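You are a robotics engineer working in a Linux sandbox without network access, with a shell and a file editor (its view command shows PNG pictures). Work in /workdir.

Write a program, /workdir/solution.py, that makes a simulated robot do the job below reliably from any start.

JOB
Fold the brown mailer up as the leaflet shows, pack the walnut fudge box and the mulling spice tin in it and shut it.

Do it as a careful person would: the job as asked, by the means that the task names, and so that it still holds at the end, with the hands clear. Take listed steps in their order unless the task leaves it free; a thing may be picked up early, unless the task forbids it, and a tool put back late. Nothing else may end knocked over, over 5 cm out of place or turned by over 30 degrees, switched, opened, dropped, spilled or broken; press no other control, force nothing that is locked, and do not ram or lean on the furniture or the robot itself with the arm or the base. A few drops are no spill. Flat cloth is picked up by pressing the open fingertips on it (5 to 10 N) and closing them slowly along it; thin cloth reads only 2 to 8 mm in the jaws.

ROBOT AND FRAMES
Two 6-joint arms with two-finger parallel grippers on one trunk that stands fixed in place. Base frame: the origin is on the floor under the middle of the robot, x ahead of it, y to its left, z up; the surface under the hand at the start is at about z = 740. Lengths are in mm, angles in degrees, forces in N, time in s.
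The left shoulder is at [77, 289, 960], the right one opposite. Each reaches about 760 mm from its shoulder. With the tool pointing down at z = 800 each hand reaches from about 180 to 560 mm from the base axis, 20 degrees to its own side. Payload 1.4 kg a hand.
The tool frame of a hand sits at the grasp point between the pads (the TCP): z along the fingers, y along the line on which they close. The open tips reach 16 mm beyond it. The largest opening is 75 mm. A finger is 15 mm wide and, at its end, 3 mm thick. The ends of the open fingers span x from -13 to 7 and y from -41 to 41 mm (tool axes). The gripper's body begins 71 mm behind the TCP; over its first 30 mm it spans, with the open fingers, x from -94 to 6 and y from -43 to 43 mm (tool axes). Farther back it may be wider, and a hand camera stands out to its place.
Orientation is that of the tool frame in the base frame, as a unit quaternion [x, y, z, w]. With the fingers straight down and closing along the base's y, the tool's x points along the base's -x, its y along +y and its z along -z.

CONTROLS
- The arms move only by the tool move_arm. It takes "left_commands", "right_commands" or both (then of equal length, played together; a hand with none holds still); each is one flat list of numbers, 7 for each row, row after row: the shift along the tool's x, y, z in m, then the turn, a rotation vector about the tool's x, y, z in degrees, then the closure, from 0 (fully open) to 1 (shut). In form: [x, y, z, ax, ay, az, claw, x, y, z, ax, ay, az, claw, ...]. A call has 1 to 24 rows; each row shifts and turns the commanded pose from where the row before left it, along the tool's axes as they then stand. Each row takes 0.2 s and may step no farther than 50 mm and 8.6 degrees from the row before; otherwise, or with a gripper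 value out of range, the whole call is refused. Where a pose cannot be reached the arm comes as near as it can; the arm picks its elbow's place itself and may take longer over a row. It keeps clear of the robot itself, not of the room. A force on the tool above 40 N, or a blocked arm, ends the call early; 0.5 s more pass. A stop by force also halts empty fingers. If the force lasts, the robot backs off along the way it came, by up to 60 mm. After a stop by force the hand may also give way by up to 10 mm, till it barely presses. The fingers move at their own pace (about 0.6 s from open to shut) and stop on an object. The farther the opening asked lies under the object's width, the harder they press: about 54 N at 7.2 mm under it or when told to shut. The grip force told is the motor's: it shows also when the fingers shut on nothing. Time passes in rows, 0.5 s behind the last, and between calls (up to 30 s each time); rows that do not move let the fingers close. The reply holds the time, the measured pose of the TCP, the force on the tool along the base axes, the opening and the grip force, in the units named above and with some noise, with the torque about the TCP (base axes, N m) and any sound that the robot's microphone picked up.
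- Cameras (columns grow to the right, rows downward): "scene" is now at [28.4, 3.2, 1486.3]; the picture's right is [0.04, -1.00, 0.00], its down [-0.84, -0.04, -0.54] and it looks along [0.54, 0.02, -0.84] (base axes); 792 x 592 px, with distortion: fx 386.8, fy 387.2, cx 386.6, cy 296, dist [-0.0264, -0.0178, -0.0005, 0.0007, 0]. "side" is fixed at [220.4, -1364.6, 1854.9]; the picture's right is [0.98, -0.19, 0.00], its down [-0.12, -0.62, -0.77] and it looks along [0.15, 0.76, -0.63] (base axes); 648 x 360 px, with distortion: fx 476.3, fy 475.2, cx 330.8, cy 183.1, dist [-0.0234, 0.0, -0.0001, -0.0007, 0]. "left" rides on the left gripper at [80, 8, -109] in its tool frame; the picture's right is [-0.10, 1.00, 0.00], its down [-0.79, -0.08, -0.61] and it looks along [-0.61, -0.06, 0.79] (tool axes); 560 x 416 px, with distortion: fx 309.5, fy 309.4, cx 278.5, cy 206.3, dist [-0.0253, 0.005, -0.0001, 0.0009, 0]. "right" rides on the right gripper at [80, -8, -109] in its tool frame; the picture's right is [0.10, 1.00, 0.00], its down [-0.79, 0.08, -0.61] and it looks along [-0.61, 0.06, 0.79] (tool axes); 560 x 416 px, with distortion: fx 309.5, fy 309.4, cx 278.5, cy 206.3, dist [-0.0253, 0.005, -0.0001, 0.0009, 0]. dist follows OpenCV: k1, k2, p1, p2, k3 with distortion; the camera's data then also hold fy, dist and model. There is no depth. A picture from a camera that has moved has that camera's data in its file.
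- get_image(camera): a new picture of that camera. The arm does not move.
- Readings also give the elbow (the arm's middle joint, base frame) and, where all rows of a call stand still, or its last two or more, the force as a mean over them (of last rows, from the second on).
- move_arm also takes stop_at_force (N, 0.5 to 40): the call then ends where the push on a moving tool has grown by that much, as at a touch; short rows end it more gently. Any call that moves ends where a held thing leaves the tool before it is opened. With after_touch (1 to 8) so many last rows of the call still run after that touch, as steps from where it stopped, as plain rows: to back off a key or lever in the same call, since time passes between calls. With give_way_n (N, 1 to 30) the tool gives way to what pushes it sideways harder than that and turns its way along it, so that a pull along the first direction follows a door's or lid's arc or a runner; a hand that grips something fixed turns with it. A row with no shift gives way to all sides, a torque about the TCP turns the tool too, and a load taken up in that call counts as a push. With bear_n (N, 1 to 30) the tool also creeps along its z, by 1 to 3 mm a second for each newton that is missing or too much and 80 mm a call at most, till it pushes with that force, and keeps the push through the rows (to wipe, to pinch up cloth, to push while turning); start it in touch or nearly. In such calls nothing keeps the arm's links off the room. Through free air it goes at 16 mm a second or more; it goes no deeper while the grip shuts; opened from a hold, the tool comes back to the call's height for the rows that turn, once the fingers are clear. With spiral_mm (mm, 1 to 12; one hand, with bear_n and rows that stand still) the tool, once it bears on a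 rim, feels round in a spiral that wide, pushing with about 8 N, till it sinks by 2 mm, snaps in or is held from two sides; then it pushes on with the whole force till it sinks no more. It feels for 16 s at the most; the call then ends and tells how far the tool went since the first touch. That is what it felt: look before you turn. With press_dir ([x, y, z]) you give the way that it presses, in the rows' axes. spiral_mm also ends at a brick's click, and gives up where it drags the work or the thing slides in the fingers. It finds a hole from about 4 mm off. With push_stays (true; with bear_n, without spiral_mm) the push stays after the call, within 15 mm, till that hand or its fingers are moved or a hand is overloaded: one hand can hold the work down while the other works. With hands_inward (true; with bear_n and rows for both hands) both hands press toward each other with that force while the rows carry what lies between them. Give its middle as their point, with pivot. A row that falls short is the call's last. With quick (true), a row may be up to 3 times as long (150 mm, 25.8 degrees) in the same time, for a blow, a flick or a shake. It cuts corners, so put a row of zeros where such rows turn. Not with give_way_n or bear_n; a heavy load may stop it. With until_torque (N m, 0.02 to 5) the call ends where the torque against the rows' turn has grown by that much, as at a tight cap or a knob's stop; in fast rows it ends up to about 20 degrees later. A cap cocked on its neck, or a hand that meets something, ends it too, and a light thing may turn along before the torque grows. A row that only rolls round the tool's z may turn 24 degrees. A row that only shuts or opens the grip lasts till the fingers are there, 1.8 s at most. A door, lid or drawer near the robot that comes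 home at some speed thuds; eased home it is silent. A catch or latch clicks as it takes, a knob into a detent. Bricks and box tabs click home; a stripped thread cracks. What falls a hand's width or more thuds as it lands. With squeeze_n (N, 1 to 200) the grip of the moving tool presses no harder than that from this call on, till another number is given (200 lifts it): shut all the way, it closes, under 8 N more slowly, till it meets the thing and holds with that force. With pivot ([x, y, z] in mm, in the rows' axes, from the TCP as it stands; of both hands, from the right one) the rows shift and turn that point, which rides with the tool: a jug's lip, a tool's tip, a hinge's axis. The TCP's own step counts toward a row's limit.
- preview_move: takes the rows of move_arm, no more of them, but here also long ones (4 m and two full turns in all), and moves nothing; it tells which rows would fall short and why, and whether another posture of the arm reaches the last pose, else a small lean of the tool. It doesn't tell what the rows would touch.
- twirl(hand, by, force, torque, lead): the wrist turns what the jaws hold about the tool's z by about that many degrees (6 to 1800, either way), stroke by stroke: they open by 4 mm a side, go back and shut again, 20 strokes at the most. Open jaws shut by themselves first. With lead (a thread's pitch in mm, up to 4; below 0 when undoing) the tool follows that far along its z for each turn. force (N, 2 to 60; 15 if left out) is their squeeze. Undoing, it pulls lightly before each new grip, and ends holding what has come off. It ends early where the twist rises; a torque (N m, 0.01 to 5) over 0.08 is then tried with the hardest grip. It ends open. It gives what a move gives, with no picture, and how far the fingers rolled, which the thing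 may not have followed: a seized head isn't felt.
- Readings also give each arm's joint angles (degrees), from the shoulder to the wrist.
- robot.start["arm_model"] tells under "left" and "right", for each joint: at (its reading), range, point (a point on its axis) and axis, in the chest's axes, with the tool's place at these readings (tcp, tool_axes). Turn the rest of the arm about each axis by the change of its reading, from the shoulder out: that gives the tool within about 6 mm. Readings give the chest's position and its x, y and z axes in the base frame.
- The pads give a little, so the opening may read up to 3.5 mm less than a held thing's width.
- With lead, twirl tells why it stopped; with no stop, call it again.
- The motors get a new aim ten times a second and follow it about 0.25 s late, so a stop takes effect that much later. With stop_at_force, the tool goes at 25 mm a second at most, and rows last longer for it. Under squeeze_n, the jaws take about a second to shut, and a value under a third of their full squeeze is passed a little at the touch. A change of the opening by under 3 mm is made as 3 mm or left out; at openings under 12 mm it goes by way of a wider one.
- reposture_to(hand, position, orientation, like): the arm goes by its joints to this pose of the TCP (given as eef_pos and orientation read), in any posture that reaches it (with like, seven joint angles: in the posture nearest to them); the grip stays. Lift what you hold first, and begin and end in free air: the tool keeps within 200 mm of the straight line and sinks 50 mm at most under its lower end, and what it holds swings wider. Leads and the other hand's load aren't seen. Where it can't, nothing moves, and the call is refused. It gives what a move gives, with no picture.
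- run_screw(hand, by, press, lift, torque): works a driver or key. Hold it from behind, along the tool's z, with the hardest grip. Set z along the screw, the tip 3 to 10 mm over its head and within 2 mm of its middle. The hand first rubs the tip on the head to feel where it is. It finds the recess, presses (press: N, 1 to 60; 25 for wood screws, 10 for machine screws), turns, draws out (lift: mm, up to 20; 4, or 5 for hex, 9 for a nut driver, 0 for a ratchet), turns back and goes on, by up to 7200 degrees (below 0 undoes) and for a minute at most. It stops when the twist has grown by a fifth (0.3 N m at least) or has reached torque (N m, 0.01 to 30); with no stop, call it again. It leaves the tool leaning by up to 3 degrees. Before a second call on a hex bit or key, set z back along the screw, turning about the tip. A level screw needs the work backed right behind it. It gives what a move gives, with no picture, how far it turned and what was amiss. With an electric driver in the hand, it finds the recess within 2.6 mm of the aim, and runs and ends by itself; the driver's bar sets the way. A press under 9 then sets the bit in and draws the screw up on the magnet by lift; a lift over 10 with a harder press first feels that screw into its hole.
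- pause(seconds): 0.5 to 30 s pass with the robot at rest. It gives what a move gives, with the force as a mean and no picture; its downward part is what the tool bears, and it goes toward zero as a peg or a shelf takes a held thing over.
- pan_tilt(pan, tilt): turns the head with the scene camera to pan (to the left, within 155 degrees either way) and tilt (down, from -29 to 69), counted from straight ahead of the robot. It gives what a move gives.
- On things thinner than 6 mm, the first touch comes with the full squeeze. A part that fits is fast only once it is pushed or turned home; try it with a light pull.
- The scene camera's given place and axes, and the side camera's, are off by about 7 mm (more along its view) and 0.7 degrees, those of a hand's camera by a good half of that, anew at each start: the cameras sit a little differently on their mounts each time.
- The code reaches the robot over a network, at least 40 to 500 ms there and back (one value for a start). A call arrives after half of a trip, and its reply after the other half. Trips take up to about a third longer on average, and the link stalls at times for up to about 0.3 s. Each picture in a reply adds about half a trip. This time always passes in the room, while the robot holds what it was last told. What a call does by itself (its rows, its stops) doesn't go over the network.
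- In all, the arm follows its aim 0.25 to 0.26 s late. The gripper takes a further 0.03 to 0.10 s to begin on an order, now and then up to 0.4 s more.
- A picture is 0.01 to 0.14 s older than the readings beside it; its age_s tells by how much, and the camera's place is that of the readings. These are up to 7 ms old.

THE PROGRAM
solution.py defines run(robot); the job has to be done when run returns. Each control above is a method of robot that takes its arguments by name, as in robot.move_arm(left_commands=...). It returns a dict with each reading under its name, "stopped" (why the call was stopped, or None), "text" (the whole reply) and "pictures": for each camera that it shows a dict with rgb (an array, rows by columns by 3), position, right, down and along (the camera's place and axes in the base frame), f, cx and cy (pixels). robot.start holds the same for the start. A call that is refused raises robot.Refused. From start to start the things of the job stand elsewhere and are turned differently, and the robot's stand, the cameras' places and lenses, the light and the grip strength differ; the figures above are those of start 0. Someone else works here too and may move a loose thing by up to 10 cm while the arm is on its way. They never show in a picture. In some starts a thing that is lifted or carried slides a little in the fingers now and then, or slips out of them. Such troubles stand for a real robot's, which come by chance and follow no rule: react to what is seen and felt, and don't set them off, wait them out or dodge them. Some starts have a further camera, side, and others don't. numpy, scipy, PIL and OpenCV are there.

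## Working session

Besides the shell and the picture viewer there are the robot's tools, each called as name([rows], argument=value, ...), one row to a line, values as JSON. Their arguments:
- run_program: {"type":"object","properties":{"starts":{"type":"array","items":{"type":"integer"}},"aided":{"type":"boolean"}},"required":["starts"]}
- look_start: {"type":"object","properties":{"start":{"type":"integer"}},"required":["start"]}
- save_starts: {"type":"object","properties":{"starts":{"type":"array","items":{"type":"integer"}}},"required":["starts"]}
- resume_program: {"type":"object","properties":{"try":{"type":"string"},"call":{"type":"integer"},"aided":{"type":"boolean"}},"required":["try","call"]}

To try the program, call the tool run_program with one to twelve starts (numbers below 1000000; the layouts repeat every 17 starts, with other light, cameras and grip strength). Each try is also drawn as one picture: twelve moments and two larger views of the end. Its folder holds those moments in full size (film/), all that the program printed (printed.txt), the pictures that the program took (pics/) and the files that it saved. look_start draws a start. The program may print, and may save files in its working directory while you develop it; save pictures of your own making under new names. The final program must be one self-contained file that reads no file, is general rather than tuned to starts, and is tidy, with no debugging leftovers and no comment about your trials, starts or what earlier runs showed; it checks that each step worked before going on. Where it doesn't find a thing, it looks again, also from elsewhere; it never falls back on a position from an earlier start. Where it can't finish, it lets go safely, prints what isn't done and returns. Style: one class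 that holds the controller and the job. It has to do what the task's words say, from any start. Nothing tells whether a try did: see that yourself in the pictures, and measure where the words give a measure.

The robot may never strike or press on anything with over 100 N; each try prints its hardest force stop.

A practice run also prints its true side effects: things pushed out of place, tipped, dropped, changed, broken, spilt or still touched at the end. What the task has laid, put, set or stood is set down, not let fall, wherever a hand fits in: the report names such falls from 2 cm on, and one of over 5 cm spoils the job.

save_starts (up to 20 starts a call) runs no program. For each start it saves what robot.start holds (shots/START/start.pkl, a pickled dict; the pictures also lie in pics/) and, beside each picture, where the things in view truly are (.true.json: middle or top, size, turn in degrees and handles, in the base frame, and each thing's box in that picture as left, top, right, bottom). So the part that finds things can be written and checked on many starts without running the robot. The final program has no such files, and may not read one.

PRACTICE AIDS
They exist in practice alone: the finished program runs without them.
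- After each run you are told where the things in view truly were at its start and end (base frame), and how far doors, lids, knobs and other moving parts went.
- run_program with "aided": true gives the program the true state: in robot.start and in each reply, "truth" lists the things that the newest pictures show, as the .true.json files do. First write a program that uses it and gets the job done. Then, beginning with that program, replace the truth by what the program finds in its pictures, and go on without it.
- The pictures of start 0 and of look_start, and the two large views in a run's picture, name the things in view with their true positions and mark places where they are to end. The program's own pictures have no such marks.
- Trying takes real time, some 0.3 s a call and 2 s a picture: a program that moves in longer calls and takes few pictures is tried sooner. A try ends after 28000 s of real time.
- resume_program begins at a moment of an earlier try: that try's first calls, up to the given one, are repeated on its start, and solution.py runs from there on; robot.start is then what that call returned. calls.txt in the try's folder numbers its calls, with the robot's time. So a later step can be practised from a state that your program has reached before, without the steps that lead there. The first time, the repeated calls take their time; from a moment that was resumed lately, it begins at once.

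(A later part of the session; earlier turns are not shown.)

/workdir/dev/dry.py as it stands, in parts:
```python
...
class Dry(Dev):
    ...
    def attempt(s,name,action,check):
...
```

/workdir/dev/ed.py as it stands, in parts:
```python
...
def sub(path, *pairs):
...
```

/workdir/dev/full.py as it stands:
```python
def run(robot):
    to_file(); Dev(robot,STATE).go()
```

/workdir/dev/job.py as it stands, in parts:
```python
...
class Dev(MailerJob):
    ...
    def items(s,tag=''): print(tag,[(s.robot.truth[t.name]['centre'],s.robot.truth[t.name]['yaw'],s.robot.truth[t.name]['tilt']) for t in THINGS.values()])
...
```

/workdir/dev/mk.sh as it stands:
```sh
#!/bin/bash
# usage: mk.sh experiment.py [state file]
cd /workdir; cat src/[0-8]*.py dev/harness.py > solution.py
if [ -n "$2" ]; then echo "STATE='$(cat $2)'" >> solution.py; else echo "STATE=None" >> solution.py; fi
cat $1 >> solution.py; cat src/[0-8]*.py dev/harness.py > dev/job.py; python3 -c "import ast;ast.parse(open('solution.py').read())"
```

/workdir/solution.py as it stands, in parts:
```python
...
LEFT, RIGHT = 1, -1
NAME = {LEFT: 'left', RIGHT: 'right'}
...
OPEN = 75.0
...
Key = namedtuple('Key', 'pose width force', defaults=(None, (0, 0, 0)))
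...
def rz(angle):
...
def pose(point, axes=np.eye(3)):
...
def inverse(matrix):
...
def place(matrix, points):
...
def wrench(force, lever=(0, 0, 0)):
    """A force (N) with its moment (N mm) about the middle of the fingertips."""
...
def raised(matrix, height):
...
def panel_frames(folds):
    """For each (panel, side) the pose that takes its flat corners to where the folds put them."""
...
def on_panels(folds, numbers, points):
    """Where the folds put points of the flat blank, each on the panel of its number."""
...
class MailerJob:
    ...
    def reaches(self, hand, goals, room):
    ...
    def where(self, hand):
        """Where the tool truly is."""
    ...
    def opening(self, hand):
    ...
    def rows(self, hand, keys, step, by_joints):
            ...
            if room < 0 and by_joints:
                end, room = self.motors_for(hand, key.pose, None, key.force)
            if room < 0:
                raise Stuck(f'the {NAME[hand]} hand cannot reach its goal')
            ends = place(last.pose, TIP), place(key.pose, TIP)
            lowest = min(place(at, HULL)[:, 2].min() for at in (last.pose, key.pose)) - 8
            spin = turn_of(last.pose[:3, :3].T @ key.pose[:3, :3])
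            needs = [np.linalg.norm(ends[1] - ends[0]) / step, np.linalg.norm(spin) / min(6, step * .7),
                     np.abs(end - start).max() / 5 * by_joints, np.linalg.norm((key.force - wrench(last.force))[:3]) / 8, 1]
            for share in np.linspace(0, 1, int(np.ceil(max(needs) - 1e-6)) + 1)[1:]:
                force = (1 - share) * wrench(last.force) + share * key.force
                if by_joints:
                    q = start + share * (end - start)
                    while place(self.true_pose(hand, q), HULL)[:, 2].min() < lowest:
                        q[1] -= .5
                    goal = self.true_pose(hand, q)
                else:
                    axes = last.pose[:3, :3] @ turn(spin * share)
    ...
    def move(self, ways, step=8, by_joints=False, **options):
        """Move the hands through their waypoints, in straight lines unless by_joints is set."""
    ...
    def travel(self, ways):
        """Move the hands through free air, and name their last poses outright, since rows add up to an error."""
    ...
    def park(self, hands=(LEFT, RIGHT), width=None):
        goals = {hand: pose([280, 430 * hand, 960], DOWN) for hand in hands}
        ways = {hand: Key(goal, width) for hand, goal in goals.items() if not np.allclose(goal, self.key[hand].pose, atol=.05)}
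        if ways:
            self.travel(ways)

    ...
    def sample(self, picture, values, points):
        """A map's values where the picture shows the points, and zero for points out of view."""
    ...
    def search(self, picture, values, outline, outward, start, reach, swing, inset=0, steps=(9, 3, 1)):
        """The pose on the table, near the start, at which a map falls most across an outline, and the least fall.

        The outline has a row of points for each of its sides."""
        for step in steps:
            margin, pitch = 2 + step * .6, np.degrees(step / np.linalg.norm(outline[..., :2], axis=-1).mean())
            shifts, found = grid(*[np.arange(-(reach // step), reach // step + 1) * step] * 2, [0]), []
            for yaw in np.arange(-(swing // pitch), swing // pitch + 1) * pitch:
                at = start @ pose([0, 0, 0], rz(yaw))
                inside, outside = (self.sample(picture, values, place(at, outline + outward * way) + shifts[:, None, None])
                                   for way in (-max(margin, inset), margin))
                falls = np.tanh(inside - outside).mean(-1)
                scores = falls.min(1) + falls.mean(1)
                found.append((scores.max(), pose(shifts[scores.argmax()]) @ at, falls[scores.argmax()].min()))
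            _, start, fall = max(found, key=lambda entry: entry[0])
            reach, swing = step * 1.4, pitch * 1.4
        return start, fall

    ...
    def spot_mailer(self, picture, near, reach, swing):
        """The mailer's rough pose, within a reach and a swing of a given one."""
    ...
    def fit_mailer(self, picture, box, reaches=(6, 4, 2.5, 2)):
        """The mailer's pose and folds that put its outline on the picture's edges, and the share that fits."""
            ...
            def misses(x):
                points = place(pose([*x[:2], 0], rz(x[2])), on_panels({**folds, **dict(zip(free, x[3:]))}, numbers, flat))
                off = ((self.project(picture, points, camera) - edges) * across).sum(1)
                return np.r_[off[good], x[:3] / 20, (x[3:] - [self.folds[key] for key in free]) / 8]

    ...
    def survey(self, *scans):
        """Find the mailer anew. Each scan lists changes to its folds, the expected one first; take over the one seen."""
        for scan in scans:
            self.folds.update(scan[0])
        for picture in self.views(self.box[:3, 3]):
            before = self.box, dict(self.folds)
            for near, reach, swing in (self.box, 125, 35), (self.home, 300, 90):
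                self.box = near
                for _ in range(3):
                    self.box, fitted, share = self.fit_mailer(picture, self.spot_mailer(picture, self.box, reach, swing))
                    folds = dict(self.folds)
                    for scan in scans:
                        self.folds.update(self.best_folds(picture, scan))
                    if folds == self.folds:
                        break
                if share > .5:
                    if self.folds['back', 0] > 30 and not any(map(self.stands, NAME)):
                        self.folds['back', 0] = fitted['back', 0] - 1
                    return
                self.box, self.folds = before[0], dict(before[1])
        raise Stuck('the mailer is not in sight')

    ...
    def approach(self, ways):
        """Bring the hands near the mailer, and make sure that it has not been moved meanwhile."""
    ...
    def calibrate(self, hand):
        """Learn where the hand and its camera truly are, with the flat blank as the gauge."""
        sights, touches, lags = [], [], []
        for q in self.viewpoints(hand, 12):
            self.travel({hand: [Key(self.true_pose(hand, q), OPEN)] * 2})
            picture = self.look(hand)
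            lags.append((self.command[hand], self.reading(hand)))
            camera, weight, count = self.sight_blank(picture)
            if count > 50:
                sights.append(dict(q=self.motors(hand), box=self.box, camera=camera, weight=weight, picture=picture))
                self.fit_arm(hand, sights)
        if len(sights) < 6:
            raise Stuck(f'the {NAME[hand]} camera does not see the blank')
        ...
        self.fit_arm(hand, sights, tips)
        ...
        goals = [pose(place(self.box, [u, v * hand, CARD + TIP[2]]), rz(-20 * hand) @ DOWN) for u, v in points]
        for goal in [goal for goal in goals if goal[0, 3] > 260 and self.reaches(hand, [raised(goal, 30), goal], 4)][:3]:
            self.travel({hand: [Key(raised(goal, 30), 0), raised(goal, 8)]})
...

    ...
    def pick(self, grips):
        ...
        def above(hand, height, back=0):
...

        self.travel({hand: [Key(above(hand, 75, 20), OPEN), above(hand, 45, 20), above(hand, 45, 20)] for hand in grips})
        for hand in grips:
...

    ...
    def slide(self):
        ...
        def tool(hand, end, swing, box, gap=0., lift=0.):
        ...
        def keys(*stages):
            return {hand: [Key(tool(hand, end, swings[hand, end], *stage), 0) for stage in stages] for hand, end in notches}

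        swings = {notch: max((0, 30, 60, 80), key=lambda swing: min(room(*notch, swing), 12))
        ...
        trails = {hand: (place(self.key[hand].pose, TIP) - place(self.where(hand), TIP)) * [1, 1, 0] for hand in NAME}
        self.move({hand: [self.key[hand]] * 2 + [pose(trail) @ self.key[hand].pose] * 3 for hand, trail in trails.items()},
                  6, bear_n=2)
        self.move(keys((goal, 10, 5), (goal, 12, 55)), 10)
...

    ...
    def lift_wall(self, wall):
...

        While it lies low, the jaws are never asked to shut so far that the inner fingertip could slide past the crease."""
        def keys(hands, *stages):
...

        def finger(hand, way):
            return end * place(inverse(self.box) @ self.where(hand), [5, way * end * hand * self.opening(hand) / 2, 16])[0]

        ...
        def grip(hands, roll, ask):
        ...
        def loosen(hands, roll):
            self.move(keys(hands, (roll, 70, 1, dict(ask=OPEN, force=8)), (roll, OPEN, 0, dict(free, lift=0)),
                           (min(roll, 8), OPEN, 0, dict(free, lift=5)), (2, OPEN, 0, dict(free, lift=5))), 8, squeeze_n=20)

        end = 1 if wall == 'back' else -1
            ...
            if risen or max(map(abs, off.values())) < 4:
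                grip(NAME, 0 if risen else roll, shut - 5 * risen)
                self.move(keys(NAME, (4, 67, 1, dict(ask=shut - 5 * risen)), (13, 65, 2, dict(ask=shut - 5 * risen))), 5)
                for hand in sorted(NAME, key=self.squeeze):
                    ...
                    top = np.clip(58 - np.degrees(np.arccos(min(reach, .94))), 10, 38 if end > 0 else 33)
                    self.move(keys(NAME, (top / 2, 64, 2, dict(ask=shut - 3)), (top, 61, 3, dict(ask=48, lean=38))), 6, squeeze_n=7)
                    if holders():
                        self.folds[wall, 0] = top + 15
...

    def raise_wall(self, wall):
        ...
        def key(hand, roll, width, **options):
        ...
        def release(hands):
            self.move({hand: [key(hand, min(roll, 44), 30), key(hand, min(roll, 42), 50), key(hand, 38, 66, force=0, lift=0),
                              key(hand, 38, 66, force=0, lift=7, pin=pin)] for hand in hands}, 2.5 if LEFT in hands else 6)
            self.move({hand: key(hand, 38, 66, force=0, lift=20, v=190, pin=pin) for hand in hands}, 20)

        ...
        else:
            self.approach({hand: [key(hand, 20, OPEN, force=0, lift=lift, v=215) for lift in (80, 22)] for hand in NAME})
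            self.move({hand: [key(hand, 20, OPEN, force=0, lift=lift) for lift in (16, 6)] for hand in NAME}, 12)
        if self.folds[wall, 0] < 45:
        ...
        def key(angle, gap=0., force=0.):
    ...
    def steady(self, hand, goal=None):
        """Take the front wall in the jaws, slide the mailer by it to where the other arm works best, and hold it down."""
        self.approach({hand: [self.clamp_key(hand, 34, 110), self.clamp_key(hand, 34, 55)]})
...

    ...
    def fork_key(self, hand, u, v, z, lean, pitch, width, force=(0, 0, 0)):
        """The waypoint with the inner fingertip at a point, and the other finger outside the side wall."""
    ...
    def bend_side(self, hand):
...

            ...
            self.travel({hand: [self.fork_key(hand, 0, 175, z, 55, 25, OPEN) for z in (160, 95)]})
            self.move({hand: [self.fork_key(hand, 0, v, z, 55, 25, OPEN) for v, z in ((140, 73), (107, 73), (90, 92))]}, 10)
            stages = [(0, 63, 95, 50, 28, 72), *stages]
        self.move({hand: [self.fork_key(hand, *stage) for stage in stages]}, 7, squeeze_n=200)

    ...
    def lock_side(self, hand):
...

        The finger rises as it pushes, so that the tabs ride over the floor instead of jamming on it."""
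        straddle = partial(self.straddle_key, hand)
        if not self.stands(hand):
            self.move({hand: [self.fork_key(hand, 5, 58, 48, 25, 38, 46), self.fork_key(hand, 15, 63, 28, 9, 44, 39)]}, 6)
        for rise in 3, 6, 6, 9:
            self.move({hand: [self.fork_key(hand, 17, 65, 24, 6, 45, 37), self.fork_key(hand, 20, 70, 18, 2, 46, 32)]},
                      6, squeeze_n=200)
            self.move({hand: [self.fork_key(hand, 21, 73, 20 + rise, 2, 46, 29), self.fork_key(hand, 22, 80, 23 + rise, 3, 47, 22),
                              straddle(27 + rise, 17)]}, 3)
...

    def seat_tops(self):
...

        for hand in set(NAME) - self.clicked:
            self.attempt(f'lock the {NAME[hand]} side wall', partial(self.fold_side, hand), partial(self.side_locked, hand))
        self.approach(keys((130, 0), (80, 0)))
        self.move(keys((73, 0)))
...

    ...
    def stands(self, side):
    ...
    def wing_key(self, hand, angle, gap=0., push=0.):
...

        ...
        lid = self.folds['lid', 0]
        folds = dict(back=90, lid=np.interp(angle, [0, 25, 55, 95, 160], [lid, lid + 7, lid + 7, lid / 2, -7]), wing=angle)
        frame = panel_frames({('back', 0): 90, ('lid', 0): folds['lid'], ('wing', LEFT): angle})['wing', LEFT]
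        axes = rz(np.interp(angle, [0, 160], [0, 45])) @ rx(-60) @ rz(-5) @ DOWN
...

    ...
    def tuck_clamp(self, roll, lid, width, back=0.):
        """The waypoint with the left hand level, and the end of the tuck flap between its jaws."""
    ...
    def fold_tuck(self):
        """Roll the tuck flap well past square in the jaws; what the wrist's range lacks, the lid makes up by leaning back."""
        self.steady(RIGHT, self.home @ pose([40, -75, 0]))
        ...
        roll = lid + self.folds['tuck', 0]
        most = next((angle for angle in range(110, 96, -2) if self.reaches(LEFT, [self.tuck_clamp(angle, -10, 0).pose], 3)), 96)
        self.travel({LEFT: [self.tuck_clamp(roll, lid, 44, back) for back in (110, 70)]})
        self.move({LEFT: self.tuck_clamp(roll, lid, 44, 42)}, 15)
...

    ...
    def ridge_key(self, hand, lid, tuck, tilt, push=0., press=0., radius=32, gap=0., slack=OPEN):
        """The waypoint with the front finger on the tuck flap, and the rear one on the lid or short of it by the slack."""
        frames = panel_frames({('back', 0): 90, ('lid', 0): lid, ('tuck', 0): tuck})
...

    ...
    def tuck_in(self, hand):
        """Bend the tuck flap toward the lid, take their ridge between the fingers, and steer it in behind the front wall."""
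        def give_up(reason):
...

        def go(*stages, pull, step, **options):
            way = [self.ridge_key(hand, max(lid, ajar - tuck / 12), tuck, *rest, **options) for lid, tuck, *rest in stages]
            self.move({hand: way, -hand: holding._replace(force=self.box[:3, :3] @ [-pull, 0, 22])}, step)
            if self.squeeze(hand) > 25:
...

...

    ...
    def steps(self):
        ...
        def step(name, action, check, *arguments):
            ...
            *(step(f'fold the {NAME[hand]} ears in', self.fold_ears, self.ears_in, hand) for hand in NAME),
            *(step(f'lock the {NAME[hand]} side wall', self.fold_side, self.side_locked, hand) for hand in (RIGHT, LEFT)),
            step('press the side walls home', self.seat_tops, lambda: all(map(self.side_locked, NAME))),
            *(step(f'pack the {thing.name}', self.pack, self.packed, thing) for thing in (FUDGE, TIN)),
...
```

```bash
cd /workdir; cp -r src src_078; cp solution.py tmp/before_wrap.py
cat > /tmp/e.py <<'EOF'
from ed import *
sub('1',
"""                     np.abs(end - start).max() / 5 * by_joints, np.linalg.norm((key.force - wrench(last.force))[:3]) / 8, 1]""",
"""                     np.abs(end - start).max() / 5 * by_joints,
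                     np.linalg.norm((key.force - wrench(last.force))[:3]) / 8, 1]""",
"""        ways = {hand: Key(goal, width) for hand, goal in goals.items() if not np.allclose(goal, self.key[hand].pose, atol=.05)}""",
"""        ways = {hand: Key(goal, width) for hand, goal in goals.items()
                if not np.allclose(goal, self.key[hand].pose, atol=.05)}""")
sub('2',
"""                inside, outside = (self.sample(picture, values, place(at, outline + outward * way) + shifts[:, None, None])
                                   for way in (-max(margin, inset), margin))""",
"""                inside, outside = (
                    self.sample(picture, values, place(at, outline + outward * way) + shifts[:, None, None])
                    for way in (-max(margin, inset), margin))""",
"""                points = place(pose([*x[:2], 0], rz(x[2])), on_panels({**folds, **dict(zip(free, x[3:]))}, numbers, flat))""",
"""                points = place(pose([*x[:2], 0], rz(x[2])),
                               on_panels({**folds, **dict(zip(free, x[3:]))}, numbers, flat))""",
"Each scan lists changes to its folds, the expected one first; take over the one seen.",
"Each scan lists changes to its folds, the expected one first; take the one seen.",
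"""                    self.box, fitted, share = self.fit_mailer(picture, self.spot_mailer(picture, self.box, reach, swing))""",
"""                    rough = self.spot_mailer(picture, self.box, reach, swing)
                    self.box, fitted, share = self.fit_mailer(picture, rough)""")
sub('3',
"""        for goal in [goal for goal in goals if goal[0, 3] > 260 and self.reaches(hand, [raised(goal, 30), goal], 4)][:3]:""",
"""        goals = [goal for goal in goals if goal[0, 3] > 260 and self.reaches(hand, [raised(goal, 30), goal], 4)]
        for goal in goals[:3]:""")
sub('4',
"""        self.travel({hand: [Key(above(hand, 75, 20), OPEN), above(hand, 45, 20), above(hand, 45, 20)] for hand in grips})""",
"""        self.travel({hand: [Key(above(hand, height, 20), OPEN) for height in (75, 45, 45)] for hand in grips})""",
"""            return {hand: [Key(tool(hand, end, swings[hand, end], *stage), 0) for stage in stages] for hand, end in notches}""",
"""            return {hand: [Key(tool(hand, end, swings[hand, end], *stage), 0) for stage in stages]
                    for hand, end in notches}""",
"""        self.move({hand: [self.key[hand]] * 2 + [pose(trail) @ self.key[hand].pose] * 3 for hand, trail in trails.items()},
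                  6, bear_n=2)""",
"""        self.move({hand: [self.key[hand]] * 2 + [pose(trail) @ self.key[hand].pose] * 3
                   for hand, trail in trails.items()}, 6, bear_n=2)""")
sub('5',
"While it lies low, the jaws are never asked to shut so far that the inner fingertip could slide past the crease.",
"While it lies low, the jaws never shut so far that the inner fingertip could slide past the crease.",
"""            return end * place(inverse(self.box) @ self.where(hand), [5, way * end * hand * self.opening(hand) / 2, 16])[0]""",
"""            tip = [5, way * end * hand * self.opening(hand) / 2, 16]
            return end * place(inverse(self.box) @ self.where(hand), tip)[0]""",
"""                           (min(roll, 8), OPEN, 0, dict(free, lift=5)), (2, OPEN, 0, dict(free, lift=5))), 8, squeeze_n=20)""",
"""                           (min(roll, 8), OPEN, 0, dict(free, lift=5)), (2, OPEN, 0, dict(free, lift=5))),
                      8, squeeze_n=20)""",
"""                grip(NAME, 0 if risen else roll, shut - 5 * risen)
                self.move(keys(NAME, (4, 67, 1, dict(ask=shut - 5 * risen)), (13, 65, 2, dict(ask=shut - 5 * risen))), 5)""",
"""                ask = shut - 5 * risen
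                grip(NAME, 0 if risen else roll, ask)
                self.move(keys(NAME, (4, 67, 1, dict(ask=ask)), (13, 65, 2, dict(ask=ask))), 5)""",
"""                    self.move(keys(NAME, (top / 2, 64, 2, dict(ask=shut - 3)), (top, 61, 3, dict(ask=48, lean=38))), 6, squeeze_n=7)""",
"""                    self.move(keys(NAME, (top / 2, 64, 2, dict(ask=shut - 3)), (top, 61, 3, dict(ask=48, lean=38))),
                              6, squeeze_n=7)""",
"""            self.move({hand: [key(hand, min(roll, 44), 30), key(hand, min(roll, 42), 50), key(hand, 38, 66, force=0, lift=0),
                              key(hand, 38, 66, force=0, lift=7, pin=pin)] for hand in hands}, 2.5 if LEFT in hands else 6)""",
"""            self.move({hand: [key(hand, min(roll, 44), 30), key(hand, min(roll, 42), 50),
                              key(hand, 38, 66, force=0, lift=0), key(hand, 38, 66, force=0, lift=7, pin=pin)]
                       for hand in hands}, 2.5 if LEFT in hands else 6)""",
"""            self.approach({hand: [key(hand, 20, OPEN, force=0, lift=lift, v=215) for lift in (80, 22)] for hand in NAME})""",
"""            self.approach({hand: [key(hand, 20, OPEN, force=0, lift=lift, v=215) for lift in (80, 22)]
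                           for hand in NAME})""")
sub('6',
"Take the front wall in the jaws, slide the mailer by it to where the other arm works best, and hold it down.",
"Take the front wall in the jaws, slide the mailer to where the other arm works best, and hold it down.",
"""            self.move({hand: [self.fork_key(hand, 0, v, z, 55, 25, OPEN) for v, z in ((140, 73), (107, 73), (90, 92))]}, 10)""",
"""            self.move({hand: [self.fork_key(hand, 0, v, z, 55, 25, OPEN)
                              for v, z in ((140, 73), (107, 73), (90, 92))]}, 10)""",
"""        straddle = partial(self.straddle_key, hand)
        if not self.stands(hand):
            self.move({hand: [self.fork_key(hand, 5, 58, 48, 25, 38, 46), self.fork_key(hand, 15, 63, 28, 9, 44, 39)]}, 6)""",
"""        fork, straddle = partial(self.fork_key, hand), partial(self.straddle_key, hand)
        if not self.stands(hand):
            self.move({hand: [fork(5, 58, 48, 25, 38, 46), fork(15, 63, 28, 9, 44, 39)]}, 6)""",
"""            self.move({hand: [self.fork_key(hand, 17, 65, 24, 6, 45, 37), self.fork_key(hand, 20, 70, 18, 2, 46, 32)]},
                      6, squeeze_n=200)""",
"""            self.move({hand: [fork(17, 65, 24, 6, 45, 37), fork(20, 70, 18, 2, 46, 32)]}, 6, squeeze_n=200)""",
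"""[self.fork_key(hand, 21, 73, 20 + rise, 2, 46, 29), self.fork_key(hand, 22, 80, 23 + rise, 3, 47, 22),""",
"""[fork(21, 73, 20 + rise, 2, 46, 29), fork(22, 80, 23 + rise, 3, 47, 22),""",
"""            self.attempt(f'lock the {NAME[hand]} side wall', partial(self.fold_side, hand), partial(self.side_locked, hand))""",
"""            self.attempt(f'lock the {NAME[hand]} side wall', partial(self.fold_side, hand),
                         partial(self.side_locked, hand))""")
sub('7',
"""        folds = dict(back=90, lid=np.interp(angle, [0, 25, 55, 95, 160], [lid, lid + 7, lid + 7, lid / 2, -7]), wing=angle)
        frame = panel_frames({('back', 0): 90, ('lid', 0): folds['lid'], ('wing', LEFT): angle})['wing', LEFT]""",
"""        lid = np.interp(angle, [0, 25, 55, 95, 160], [lid, lid + 7, lid + 7, lid / 2, -7])
        folds = dict(back=90, lid=lid, wing=angle)
        frame = panel_frames({('back', 0): 90, ('lid', 0): lid, ('wing', LEFT): angle})['wing', LEFT]""",
"Roll the tuck flap well past square in the jaws; what the wrist's range lacks, the lid makes up by leaning back.",
"Roll the tuck flap well past square in the jaws; the lid leans back by what the wrist's range lacks.",
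"""        most = next((angle for angle in range(110, 96, -2) if self.reaches(LEFT, [self.tuck_clamp(angle, -10, 0).pose], 3)), 96)""",
"""        most = next((angle for angle in range(110, 96, -2)
                     if self.reaches(LEFT, [self.tuck_clamp(angle, -10, 0).pose], 3)), 96)""",
"The waypoint with the front finger on the tuck flap, and the rear one on the lid or short of it by the slack.",
"The waypoint with the front finger on the tuck flap, and the rear one on the lid or short of it.",
"Bend the tuck flap toward the lid, take their ridge between the fingers, and steer it in behind the front wall.",
"Bend the tuck flap toward the lid, take their ridge in the jaws, and steer it in behind the front wall.",
"""            way = [self.ridge_key(hand, max(lid, ajar - tuck / 12), tuck, *rest, **options) for lid, tuck, *rest in stages]""",
"""            way = [self.ridge_key(hand, max(lid, ajar - tuck / 12), tuck, *rest, **options)
                   for lid, tuck, *rest in stages]""")
sub('8',
"""            *(step(f'lock the {NAME[hand]} side wall', self.fold_side, self.side_locked, hand) for hand in (RIGHT, LEFT)),""",
"""            *(step(f'lock the {NAME[hand]} side wall', self.fold_side, self.side_locked, hand)
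              for hand in (RIGHT, LEFT)),""")
EOF
cd dev; PYTHONPATH=.:$PYTHONPATH python3 /tmp/e.py; cd ..; dev/mk.sh dev/full.py; cd dev; timeout 500 python3 dry.py 4 2>&1 | tail -5; python3 final.py
```

```text
4 | survey 0.99  | survey 0.99  | survey 0.99  | survey 0.99  | survey 0.99  back=65 | survey 0.97  front=87 | survey 0.97  front=92 back=64 feL=88 beL=88 | survey 0.97  back=66 feR=88 beR=88 | survey 0.96  front=89 back=89 outerR=90 | survey 0.97  outerL=90 | survey 0.97  | survey 0.97  | survey 0.97  | survey 0.97  | survey 0.86  tuck=66 | survey 0.94  wingL=96 | survey 0.89  wingR=96 | survey 0.94  lid=90 tuck=90 | LOG 1:1 2:1 3:1 4:1 5:1 6:1 7:1 8:1 9:1 10:1 11:1 12:1 13:1 14:1 15:1 16:1 17:1 t 702.2 | LOG  done 17 t 702.2 | sim | 702
1581 lines
```

run_program(starts=[102,103,104,105,106,107], aided=false)

```text
start 102: the program ran to its end; ended at 1006 s after 530 calls; force stops 0; side effects: none; picture: runs/079_start102/film.png
truly, at the start (base frame, mm): brown mailer middle [371.0, -37.0, 741.0], turned -75.0 degrees; walnut fudge box middle [422.0, 274.0, 750.0], turned -93.0 degrees; brown mailer inside top [375.0, -36.0, 743.0], turned -75.0 degrees; mulling spice tin middle [411.0, -343.0, 749.0], turned -93.0 degrees; brown mailer left wall top middle [329.0, 123.0, 741.0], turned to 0.0 degrees (shut 90.0, open 0.0); brown mailer left inner wall middle [320.0, 156.0, 741.0], turned to 0.0 degrees (shut 90.0, open 0.0); brown mailer left outer wall middle [338.0, 89.0, 741.0], turned to -0.0 degrees (shut 90.0, open 0.0); brown mailer left front ear middle [254.0, 58.0, 741.0], turned to -0.0 degrees (shut 90.0, open 0.0); brown mailer left back ear middle [426.0, 103.0, 741.0], turned to 0.0 degrees (shut 90.0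, open 0.0); brown mailer front wall middle [284.0, -60.0, 741.0], turned to 0.0 degrees (shut 90.0, open 0.0); brown mailer left lid wing middle [517.0, 116.0, 741.0], turned to 0.0 degrees (shut 90.0, open 0.0); brown mailer back wall middle [458.0, -14.0, 741.0], turned to -0.0 degrees (shut 90.0, open 0.0); brown mailer lid middle [544.0, 9.0, 741.0], turned to -0.0 degrees (shut 90.0, open 0.0); brown mailer right outer wall middle [404.0, -163.0, 741.0], turned to -0.0 degrees (shut 90.0, open 0.0); brown mailer right front ear middle [315.0, -177.0, 741.0], turned to -0.0 degrees (shut 90.0, open 0.0); brown mailer right back ear middle [488.0, -131.0, 741.0], turned to 0.0 degrees (shut 90.0, open 0.0)
truly, at the end (base frame, mm): brown mailer middle [402.0, 4.0, 741.0], turned -90.0 degrees; walnut fudge box middle [411.0, 5.0, 753.0], turned 91.0 degrees; brown mailer inside top [406.0, 4.0, 743.0], turned -90.0 degrees; mulling spice tin middle [411.0, 3.0, 772.0], turned -89.0 degrees; brown mailer right wall top middle [402.0, -91.0, 804.0], turned to 92.9 degrees (shut 90.0, open 0.0); brown mailer left wall top middle [401.0, 99.0, 804.0], turned to 92.8 degrees (shut 90.0, open 0.0); brown mailer right front ear middle [369.0, -91.0, 772.0], turned to 89.5 degrees (shut 90.0, open 0.0); brown mailer left front ear middle [368.0, 99.0, 772.0], turned to 89.5 degrees (shut 90.0, open 0.0); brown mailer right outer wall middle [402.0, -94.0, 773.0], turned to 89.6 degrees (shut 90.0, open 0.0); brown mailer left outer wall middle [401.0, 103.0, 773.0], turned to 89.6 degrees (shut 90.0, open 0.0); brown mailer right inner wall middle [402.0, -87.0, 773.0], turned to 86.4 degrees (shut 90.0, open 0.0); brown mailer left inner wall middle [401.0, 96.0,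 773.0], turned to 86.5 degrees (shut 90.0, open 0.0); brown mailer right lid wing middle [403.0, -80.0, 779.0], turned to 95.9 degrees (shut 90.0, open 0.0); brown mailer left lid wing middle [402.0, 87.0, 779.0], turned to 100.4 degrees (shut 90.0, open 0.0); brown mailer left back ear middle [433.0, 99.0, 771.0], turned to 89.5 degrees (shut 90.0, open 0.0); teal t-shirt middle [606.0, -629.0, 774.0], its own corners (two of the hem, then the upper outer ends) [[606.0, -698.0, 742.0], [607.0, -641.0, 741.0], [700.0, -601.0, 741.0], [525.0, -688.0, 745.0]], the middle of its top edge [612.0, -538.0, 741.0], 21% lying open
truly, parts that move: brown mailer left wall top turns from 90 (shut) to 0 (open) degrees: 0 at the start, 0 to 99.3 on the way, 92.8 at the end; brown mailer left inner wall turns from 90 (shut) to 0 (open) degrees: 0 at the start, 0 to 111 on the way, 86.5 at the end; brown mailer left outer wall turns from 90 (shut) to 0 (open) degrees: -0 at the start, -1.3 to 90.4 on the way, 89.6 at the end; brown mailer left front ear turns from 90 (shut) to 0 (open) degrees: -0 at the start, -14.2 to 160.1 on the way, 89.5 at the end; brown mailer left back ear turns from 90 (shut) to 0 (open) degrees: 0 at the start, -0.1 to 155 on the way, 89.5 at the end; brown mailer front wall turns from 90 (shut) to 0 (open) degrees: 0 at the start, 0 to 139.5 on the way, 89.2 at the end; brown mailer left lid wing turns from 90 (shut) to 0 (open) degrees: 0 at the start, -20.2 to 169.4 on the way, 100.4 at the end; brown mailer back wall turns from 90 (shut) to 0 (open) degrees: -0 at the start, -0 to 128.5 on the way, 91.2 at the end
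pack the walnut fudge box: the walnut fudge box is not in the jaws
The mailer is folded, packed and shut.

start 103: the program ran to its end; ended at 979 s after 530 calls; force stops 1, the hardest at 40 N; side effects: none; picture: runs/079_start103/film.png
truly, at the start (base frame, mm): brown mailer middle [370.0, 121.0, 741.0], turned -83.0 degrees; walnut fudge box middle [399.0, 478.0, 750.0], turned -88.0 degrees; brown mailer inside top [374.0, 121.0, 743.0], turned -83.0 degrees; mulling spice tin middle [443.0, -190.0, 749.0], turned -102.0 degrees; teal t-shirt middle [606.0, -429.0, 774.0], its own corners (two of the hem, then the upper outer ends) [[607.0, -498.0, 742.0], [607.0, -441.0, 741.0], [700.0, -401.0, 741.0], [525.0, -488.0, 745.0]], the middle of its top edge [612.0, -338.0, 741.0], 21% lying open; brown mailer left inner wall middle [345.0, 319.0, 741.0], turned to 0.0 degrees (shut 90.0, open 0.0); brown mailer left wall top middle [350.0, 285.0, 741.0], turned to 0.0 degrees (shut 90.0, open 0.0); brown mailer left front ear middle [267.0, 230.0, 741.0], turned to -0.0 degrees (shut 90.0, open 0.0); brown mailer left outer wall middle [354.0, 250.0, 741.0], turned to -0.0 degrees (shut 90.0, open 0.0); brown mailer right inner wall middle [395.0, -77.0, 741.0], turned to 0.0 degrees (shut 90.0, open 0.0); brown mailer right wall top middle [391.0, -43.0, 741.0], turned to 0.0 degrees (shut 90.0, open 0.0); brown mailer left back ear middle [444.0, 252.0, 741.0], turned to 0.0 degrees (shut 90.0, open 0.0)
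truly, at the end (base frame, mm): brown mailer middle [399.0, -4.0, 741.0], turned -90.0 degrees; walnut fudge box middle [410.0, -3.0, 753.0], turned 90.0 degrees; brown mailer inside top [403.0, -4.0, 743.0], turned -90.0 degrees; mulling spice tin middle [408.0, -5.0, 772.0], turned -90.0 degrees; teal t-shirt middle [606.0, -429.0, 774.0], its own corners (two of the hem, then the upper outer ends) [[607.0, -498.0, 742.0], [607.0, -441.0, 741.0], [700.0, -401.0, 741.0], [525.0, -488.0, 745.0]], the middle of its top edge [612.0, -338.0, 741.0], 21% lying open; brown mailer left wall top middle [400.0, 91.0, 805.0], turned to 89.5 degrees (shut 90.0, open 0.0); brown mailer right wall top middle [399.0, -100.0, 804.0], turned to 92.9 degrees (shut 90.0, open 0.0); brown mailer left front ear middle [367.0, 91.0, 772.0], turned to 89.5 degrees (shut 90.0, open 0.0); brown mailer right front ear middle [366.0, -99.0, 772.0], turned to 89.5 degrees (shut 90.0, open 0.0); brown mailer left outer wall middle [400.0, 94.0, 773.0], turned to 89.6 degrees (shut 90.0, open 0.0); brown mailer right outer wall middle [399.0, -103.0, 773.0], turned to 89.6 degrees (shut 90.0, open 0.0); brown mailer left inner wall middle [400.0, 87.0, 774.0], turned to 89.8 degrees (shut 90.0, open 0.0); brown mailer right inner wall middle [399.0, -96.0, 773.0], turned to 86.4 degrees (shut 90.0, open 0.0); brown mailer left lid wing middle [400.0, 78.0, 779.0], turned to 100.6 degrees (shut 90.0, open 0.0); brown mailer right lid wing middle [400.0, -89.0, 779.0], turned to 96.8 degrees (shut 90.0, open 0.0); brown mailer left back ear middle [432.0, 91.0, 771.0], turned to 89.5 degrees (shut 90.0, open 0.0)
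truly, parts that move: brown mailer left inner wall turns from 90 (shut) to 0 (open) degrees: 0 at the start, 0 to 105.7 on the way, 89.8 at the end; brown mailer left wall top turns from 90 (shut) to 0 (open) degrees: 0 at the start, 0 to 99.4 on the way, 89.5 at the end; brown mailer left front ear turns from 90 (shut) to 0 (open) degrees: -0 at the start, -11.7 to 156.6 on the way, 89.5 at the end; brown mailer left outer wall turns from 90 (shut) to 0 (open) degrees: -0 at the start, -4.8 to 90.4 on the way, 89.6 at the end; brown mailer right inner wall turns from 90 (shut) to 0 (open) degrees: 0 at the start, 0 to 109.4 on the way, 86.4 at the end; brown mailer right wall top turns from 90 (shut) to 0 (open) degrees: 0 at the start, 0 to 94.1 on the way, 92.9 at the end; brown mailer left back ear turns from 90 (shut) to 0 (open) degrees: 0 at the start, 0 to 152.2 on the way, 89.5 at the end; brown mailer left lid wing turns from 90 (shut) to 0 (open) degrees: 0 at the start, -18.2 to 169.8 on the way, 100.6 at the end
raise the front wall: a move was cut short (stopped in row 8 (right hand): the force on the tool passed its limit at 40 N (the readings are from after the stop); the commanded pose is now the measured one)
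The mailer is folded, packed and shut.

start 104: the program ran to its end; ended at 1182 s after 544 calls; force stops 1, the hardest at 44 N; side effects: none; picture: runs/079_start104/film.png
truly, at the start (base frame, mm): brown mailer middle [407.0, 55.0, 741.0], turned -110.0 degrees; walnut fudge box middle [489.0, 379.0, 750.0], turned -78.0 degrees; brown mailer inside top [411.0, 54.0, 743.0], turned -110.0 degrees; mulling spice tin middle [482.0, -251.0, 749.0], turned -80.0 degrees; brown mailer right wall top middle [350.0, -99.0, 741.0], turned to 0.0 degrees (shut 90.0, open 0.0); brown mailer right inner wall middle [338.0, -131.0, 741.0], turned to 0.0 degrees (shut 90.0, open 0.0); brown mailer right outer wall middle [362.0, -67.0, 741.0], turned to -0.0 degrees (shut 90.0, open 0.0); brown mailer right front ear middle [281.0, -27.0, 741.0], turned to -0.0 degrees (shut 90.0, open 0.0); brown mailer right back ear middle [449.0, -89.0, 741.0], turned to 0.0 degrees (shut 90.0, open 0.0); brown mailer front wall middle [322.0, 87.0, 741.0], turned to 0.0 degrees (shut 90.0, open 0.0); brown mailer back wall middle [492.0, 24.0, 741.0], turned to -0.0 degrees (shut 90.0, open 0.0); brown mailer right lid wing middle [538.0, -111.0, 741.0], turned to 0.0 degrees (shut 90.0, open 0.0); brown mailer lid middle [575.0, -7.0, 741.0], turned to -0.0 degrees (shut 90.0, open 0.0); brown mailer left front ear middle [365.0, 200.0, 741.0], turned to -0.0 degrees (shut 90.0, open 0.0); brown mailer left outer wall middle [452.0, 177.0, 741.0], turned to -0.0 degrees (shut 90.0, open 0.0); brown mailer left back ear middle [533.0, 138.0, 741.0], turned to 0.0 degrees (shut 90.0, open 0.0)
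truly, at the end (base frame, mm): brown mailer middle [398.0, -12.0, 741.0], turned -90.0 degrees; walnut fudge box middle [408.0, -11.0, 753.0], turned -90.0 degrees; brown mailer inside top [402.0, -12.0, 743.0], turned -90.0 degrees; mulling spice tin middle [408.0, -13.0, 772.0], turned 92.0 degrees; brown mailer left wall top middle [398.0, 83.0, 804.0], turned to 92.8 degrees (shut 90.0, open 0.0); brown mailer left front ear middle [365.0, 83.0, 772.0], turned to 89.5 degrees (shut 90.0, open 0.0); brown mailer left outer wall middle [398.0, 87.0, 773.0], turned to 89.6 degrees (shut 90.0, open 0.0); brown mailer left inner wall middle [398.0, 79.0, 773.0], turned to 86.5 degrees (shut 90.0, open 0.0); brown mailer right wall top middle [398.0, -107.0, 804.0], turned to 93.1 degrees (shut 90.0, open 0.0); brown mailer left lid wing middle [399.0, 70.0, 779.0], turned to 102.2 degrees (shut 90.0, open 0.0); brown mailer left back ear middle [431.0, 83.0, 771.0], turned to 89.5 degrees (shut 90.0, open 0.0); brown mailer right front ear middle [365.0, -107.0, 772.0], turned to 89.5 degrees (shut 90.0, open 0.0); brown mailer right outer wall middle [398.0, -110.0, 773.0], turned to 89.6 degrees (shut 90.0, open 0.0); brown mailer right inner wall middle [398.0, -103.0, 773.0], turned to 86.2 degrees (shut 90.0, open 0.0); brown mailer right lid wing middle [399.0, -95.0, 779.0], turned to 99.8 degrees (shut 90.0, open 0.0); brown mailer right back ear middle [430.0, -107.0, 771.0], turned to 89.5 degrees (shut 90.0, open 0.0)
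truly, parts that move: brown mailer right wall top turns from 90 (shut) to 0 (open) degrees: 0 at the start, 0 to 94.3 on the way, 93.1 at the end; brown mailer right inner wall turns from 90 (shut) to 0 (open) degrees: 0 at the start, 0 to 108.8 on the way, 86.2 at the end; brown mailer right outer wall turns from 90 (shut) to 0 (open) degrees: -0 at the start, -2.4 to 91.3 on the way, 89.6 at the end; brown mailer right front ear turns from 90 (shut) to 0 (open) degrees: -0 at the start, -9.6 to 157.8 on the way, 89.5 at the end; brown mailer right back ear turns from 90 (shut) to 0 (open) degrees: 0 at the start, -0.7 to 152 on the way, 89.5 at the end; brown mailer front wall turns from 90 (shut) to 0 (open) degrees: 0 at the start, -0.1 to 140.9 on the way, 89.3 at the end; brown mailer back wall turns from 90 (shut) to 0 (open) degrees: -0 at the start, -0 to 116.5 on the way, 91.1 at the end; brown mailer right lid wing turns from 90 (shut) to 0 (open) degrees: 0 at the start, -17.5 to 168.1 on the way, 99.8 at the end
raise the back wall: a move was cut short (stopped in row 10 (left hand): the force on the tool passed its limit at 44 N (the readings are from after the stop); the commanded pose is now the measured one)
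pack the walnut fudge box: the walnut fudge box is not where it was
The mailer is folded, packed and shut.

start 105: the program ran to its end; ended at 946 s after 510 calls; force stops 0; side effects: none; picture: runs/079_start105/film.png
truly, at the start (base frame, mm): brown mailer middle [419.0, -17.0, 741.0], turned -72.0 degrees; walnut fudge box middle [482.0, 275.0, 750.0], turned -78.0 degrees; brown mailer inside top [423.0, -16.0, 743.0], turned -72.0 degrees; mulling spice tin middle [489.0, -351.0, 749.0], turned -96.0 degrees; brown mailer left front ear middle [296.0, 70.0, 741.0], turned to -0.0 degrees (shut 90.0, open 0.0); brown mailer left outer wall middle [378.0, 107.0, 741.0], turned to -0.0 degrees (shut 90.0, open 0.0); brown mailer left wall top middle [367.0, 140.0, 741.0], turned to 0.0 degrees (shut 90.0, open 0.0); brown mailer left inner wall middle [357.0, 172.0, 741.0], turned to 0.0 degrees (shut 90.0, open 0.0); brown mailer right front ear middle [372.0, -160.0, 741.0], turned to -0.0 degrees (shut 90.0, open 0.0); brown mailer front wall middle [333.0, -45.0, 741.0], turned to 0.0 degrees (shut 90.0, open 0.0); brown mailer right outer wall middle [460.0, -140.0, 741.0], turned to -0.0 degrees (shut 90.0, open 0.0); brown mailer left back ear middle [466.0, 126.0, 741.0], turned to 0.0 degrees (shut 90.0, open 0.0); brown mailer right wall top middle [471.0, -173.0, 741.0], turned to 0.0 degrees (shut 90.0, open 0.0); brown mailer right inner wall middle [481.0, -206.0, 741.0], turned to 0.0 degrees (shut 90.0, open 0.0); brown mailer back wall middle [505.0, 11.0, 741.0], turned to -0.0 degrees (shut 90.0, open 0.0); brown mailer right back ear middle [542.0, -104.0, 741.0], turned to 0.0 degrees (shut 90.0, open 0.0)
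truly, at the end (base frame, mm): brown mailer middle [405.0, 7.0, 741.0], turned -91.0 degrees; walnut fudge box middle [415.0, 6.0, 753.0], turned -91.0 degrees; brown mailer inside top [409.0, 7.0, 743.0], turned -91.0 degrees; mulling spice tin middle [415.0, 5.0, 772.0], turned -91.0 degrees; brown mailer right wall top middle [404.0, -88.0, 805.0], turned to 81.2 degrees (shut 90.0, open 0.0); brown mailer right front ear middle [371.0, -87.0, 772.0], turned to 89.5 degrees (shut 90.0, open 0.0); brown mailer right outer wall middle [404.0, -91.0, 773.0], turned to 89.6 degrees (shut 90.0, open 0.0); brown mailer right inner wall middle [404.0, -84.0, 775.0], turned to 98.1 degrees (shut 90.0, open 0.0); brown mailer left wall top middle [407.0, 103.0, 804.0], turned to 93.0 degrees (shut 90.0, open 0.0); brown mailer right lid wing middle [404.0, -77.0, 779.0], turned to 96.6 degrees (shut 90.0, open 0.0); brown mailer left front ear middle [374.0, 103.0, 772.0], turned to 89.5 degrees (shut 90.0, open 0.0); brown mailer right back ear middle [436.0, -88.0, 771.0], turned to 89.5 degrees (shut 90.0, open 0.0); brown mailer left outer wall middle [407.0, 106.0, 773.0], turned to 89.6 degrees (shut 90.0, open 0.0); brown mailer left inner wall middle [407.0, 99.0, 773.0], turned to 86.4 degrees (shut 90.0, open 0.0); brown mailer left lid wing middle [407.0, 90.0, 779.0], turned to 102.0 degrees (shut 90.0, open 0.0); brown mailer left back ear middle [439.0, 102.0, 771.0], turned to 89.5 degrees (shut 90.0, open 0.0)
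truly, parts that move: brown mailer left front ear turns from 90 (shut) to 0 (open) degrees: -0 at the start, -12.8 to 158.9 on the way, 89.5 at the end; brown mailer left outer wall turns from 90 (shut) to 0 (open) degrees: -0 at the start, -0.4 to 90.4 on the way, 89.6 at the end; brown mailer left wall top turns from 90 (shut) to 0 (open) degrees: 0 at the start, 0 to 99.2 on the way, 93 at the end; brown mailer left inner wall turns from 90 (shut) to 0 (open) degrees: 0 at the start, 0 to 109.3 on the way, 86.4 at the end; brown mailer right front ear turns from 90 (shut) to 0 (open) degrees: -0 at the start, -9 to 160 on the way, 89.5 at the end; brown mailer front wall turns from 90 (shut) to 0 (open) degrees: 0 at the start, 0 to 140.6 on the way, 89.2 at the end; brown mailer right outer wall turns from 90 (shut) to 0 (open) degrees: -0 at the start, -0.7 to 91.1 on the way, 89.6 at the end; brown mailer left back ear turns from 90 (shut) to 0 (open) degrees: 0 at the start, -0.8 to 154.9 on the way, 89.5 at the end
The mailer is folded, packed and shut.

start 106: the program ran to its end; ended at 917 s after 514 calls; force stops 0; side effects: none; picture: runs/079_start106/film.png
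truly, at the start (base frame, mm): brown mailer middle [272.0, -24.0, 741.0], turned -107.0 degrees; walnut fudge box middle [328.0, 281.0, 750.0], turned -102.0 degrees; brown mailer inside top [276.0, -25.0, 743.0], turned -107.0 degrees; mulling spice tin middle [344.0, -349.0, 749.0], turned -73.0 degrees; brown mailer right back ear middle [324.0, -165.0, 741.0], turned to 0.0 degrees (shut 90.0, open 0.0); brown mailer right lid wing middle [414.0, -181.0, 741.0], turned to 0.0 degrees (shut 90.0, open 0.0); brown mailer back wall middle [359.0, -49.0, 741.0], turned to -0.0 degrees (shut 90.0, open 0.0); brown mailer lid middle [445.0, -75.0, 741.0], turned to -0.0 degrees (shut 90.0, open 0.0); brown mailer right outer wall middle [236.0, -148.0, 741.0], turned to -0.0 degrees (shut 90.0, open 0.0); brown mailer right wall top middle [226.0, -182.0, 741.0], turned to 0.0 degrees (shut 90.0, open 0.0); brown mailer left outer wall middle [309.0, 101.0, 741.0], turned to -0.0 degrees (shut 90.0, open 0.0); brown mailer left front ear middle [221.0, 118.0, 741.0], turned to -0.0 degrees (shut 90.0, open 0.0); brown mailer right inner wall middle [216.0, -215.0, 741.0], turned to 0.0 degrees (shut 90.0, open 0.0); brown mailer left wall top middle [319.0, 134.0, 741.0], turned to 0.0 degrees (shut 90.0, open 0.0); brown mailer front wall middle [186.0, 2.0, 741.0], turned to 0.0 degrees (shut 90.0, open 0.0); brown mailer left inner wall middle [329.0, 167.0, 741.0], turned to 0.0 degrees (shut 90.0, open 0.0)
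truly, at the end (base frame, mm): brown mailer middle [393.0, -5.0, 741.0], turned -91.0 degrees; walnut fudge box middle [402.0, -3.0, 753.0], turned 90.0 degrees; brown mailer inside top [397.0, -5.0, 743.0], turned -91.0 degrees; mulling spice tin middle [400.0, -6.0, 772.0], turned 88.0 degrees; teal t-shirt middle [506.0, -629.0, 774.0], its own corners (two of the hem, then the upper outer ends) [[506.0, -698.0, 742.0], [507.0, -641.0, 741.0], [600.0, -601.0, 741.0], [425.0, -688.0, 745.0]], the middle of its top edge [512.0, -538.0, 741.0], 21% lying open; brown mailer left wall top middle [395.0, 90.0, 805.0], turned to 87.7 degrees (shut 90.0, open 0.0); brown mailer right wall top middle [392.0, -100.0, 804.0], turned to 92.8 degrees (shut 90.0, open 0.0); brown mailer left front ear middle [362.0, 91.0, 772.0], turned to 89.5 degrees (shut 90.0, open 0.0); brown mailer right front ear middle [359.0, -99.0, 772.0], turned to 89.5 degrees (shut 90.0, open 0.0); brown mailer left outer wall middle [395.0, 94.0, 773.0], turned to 89.6 degrees (shut 90.0, open 0.0); brown mailer right outer wall middle [392.0, -103.0, 773.0], turned to 89.6 degrees (shut 90.0, open 0.0); brown mailer left inner wall middle [395.0, 87.0, 774.0], turned to 91.7 degrees (shut 90.0, open 0.0); brown mailer right inner wall middle [392.0, -96.0, 773.0], turned to 86.5 degrees (shut 90.0, open 0.0); brown mailer left lid wing middle [395.0, 78.0, 779.0], turned to 99.8 degrees (shut 90.0, open 0.0); brown mailer right lid wing middle [393.0, -88.0, 779.0], turned to 98.1 degrees (shut 90.0, open 0.0); brown mailer right back ear middle [424.0, -100.0, 771.0], turned to 89.5 degrees (shut 90.0, open 0.0)
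truly, parts that move: brown mailer right back ear turns from 90 (shut) to 0 (open) degrees: 0 at the start, -0.1 to 153.8 on the way, 89.5 at the end; brown mailer right lid wing turns from 90 (shut) to 0 (open) degrees: 0 at the start, -21 to 165.7 on the way, 98.1 at the end; brown mailer back wall turns from 90 (shut) to 0 (open) degrees: -0 at the start, -0 to 128.7 on the way, 91.2 at the end; brown mailer lid turns from 90 (shut) to 0 (open) degrees: -0 at the start, -5.5 to 91.1 on the way, 91.1 at the end; brown mailer right outer wall turns from 90 (shut) to 0 (open) degrees: -0 at the start, -1.6 to 90.4 on the way, 89.6 at the end; brown mailer right wall top turns from 90 (shut) to 0 (open) degrees: 0 at the start, 0 to 94.2 on the way, 92.8 at the end; brown mailer left outer wall turns from 90 (shut) to 0 (open) degrees: -0 at the start, -0.1 to 90.4 on the way, 89.6 at the end; brown mailer left front ear turns from 90 (shut) to 0 (open) degrees: -0 at the start, -13.3 to 159.9 on the way, 89.5 at the end
The mailer is folded, packed and shut.

start 107: the program ran to its end; ended at 986 s after 550 calls; force stops 0; side effects: none; picture: runs/079_start107/film.png
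truly, at the start (base frame, mm): brown mailer middle [413.0, -81.0, 741.0], turned -98.0 degrees; walnut fudge box middle [437.0, 274.0, 750.0], turned -103.0 degrees; brown mailer inside top [416.0, -82.0, 743.0], turned -98.0 degrees; mulling spice tin middle [479.0, -360.0, 749.0], turned -97.0 degrees; brown mailer left front ear middle [341.0, 51.0, 741.0], turned to -0.0 degrees (shut 90.0, open 0.0); brown mailer right front ear middle [308.0, -189.0, 741.0], turned to -0.0 degrees (shut 90.0, open 0.0); brown mailer right outer wall middle [395.0, -210.0, 741.0], turned to -0.0 degrees (shut 90.0, open 0.0); brown mailer right wall top middle [390.0, -245.0, 741.0], turned to 0.0 degrees (shut 90.0, open 0.0); brown mailer front wall middle [323.0, -69.0, 741.0], turned to 0.0 degrees (shut 90.0, open 0.0); brown mailer right inner wall middle [386.0, -279.0, 741.0], turned to 0.0 degrees (shut 90.0, open 0.0); brown mailer left wall top middle [435.0, 82.0, 741.0], turned to 0.0 degrees (shut 90.0, open 0.0); brown mailer left outer wall middle [430.0, 48.0, 741.0], turned to -0.0 degrees (shut 90.0, open 0.0); brown mailer left inner wall middle [439.0, 116.0, 741.0], turned to 0.0 degrees (shut 90.0, open 0.0); brown mailer right back ear middle [485.0, -213.0, 741.0], turned to 0.0 degrees (shut 90.0, open 0.0); brown mailer back wall middle [502.0, -93.0, 741.0], turned to -0.0 degrees (shut 90.0, open 0.0); brown mailer left back ear middle [517.0, 27.0, 741.0], turned to 0.0 degrees (shut 90.0, open 0.0)
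truly, at the end (base frame, mm): brown mailer middle [399.0, -4.0, 741.0], turned -90.0 degrees; walnut fudge box middle [410.0, -2.0, 753.0], turned 87.0 degrees; brown mailer inside top [403.0, -4.0, 743.0], turned -90.0 degrees; mulling spice tin middle [410.0, -7.0, 772.0], turned -90.0 degrees; brown mailer left wall top middle [399.0, 92.0, 804.0], turned to 90.9 degrees (shut 90.0, open 0.0); brown mailer left front ear middle [366.0, 92.0, 772.0], turned to 89.5 degrees (shut 90.0, open 0.0); brown mailer right wall top middle [399.0, -99.0, 805.0], turned to 87.0 degrees (shut 90.0, open 0.0); brown mailer left outer wall middle [399.0, 95.0, 773.0], turned to 89.6 degrees (shut 90.0, open 0.0); brown mailer right front ear middle [366.0, -99.0, 772.0], turned to 89.5 degrees (shut 90.0, open 0.0); brown mailer left inner wall middle [399.0, 88.0, 773.0], turned to 88.5 degrees (shut 90.0, open 0.0); brown mailer right outer wall middle [399.0, -102.0, 773.0], turned to 89.6 degrees (shut 90.0, open 0.0); brown mailer left lid wing middle [400.0, 79.0, 779.0], turned to 101.9 degrees (shut 90.0, open 0.0); brown mailer left back ear middle [432.0, 92.0, 771.0], turned to 89.5 degrees (shut 90.0, open 0.0); brown mailer right inner wall middle [399.0, -95.0, 774.0], turned to 92.4 degrees (shut 90.0, open 0.0); brown mailer right lid wing middle [400.0, -88.0, 779.0], turned to 96.0 degrees (shut 90.0, open 0.0); brown mailer right back ear middle [431.0, -99.0, 771.0], turned to 89.5 degrees (shut 90.0, open 0.0)
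truly, parts that move: brown mailer left front ear turns from 90 (shut) to 0 (open) degrees: -0 at the start, -13.2 to 159.7 on the way, 89.5 at the end; brown mailer right front ear turns from 90 (shut) to 0 (open) degrees: -0 at the start, -9.8 to 158.2 on the way, 89.5 at the end; brown mailer right outer wall turns from 90 (shut) to 0 (open) degrees: -0 at the start, -2.3 to 90.5 on the way, 89.6 at the end; brown mailer right wall top turns from 90 (shut) to 0 (open) degrees: 0 at the start, 0 to 91.9 on the way, 87 at the end; brown mailer front wall turns from 90 (shut) to 0 (open) degrees: 0 at the start, 0 to 141 on the way, 89.2 at the end; brown mailer right inner wall turns from 90 (shut) to 0 (open) degrees: 0 at the start, 0 to 108.3 on the way, 92.4 at the end; brown mailer left wall top turns from 90 (shut) to 0 (open) degrees: 0 at the start, 0 to 99 on the way, 90.9 at the end; brown mailer left outer wall turns from 90 (shut) to 0 (open) degrees: -0 at the start, -1.3 to 90.4 on the way, 89.6 at the end
The mailer is folded, packed and shut.
```

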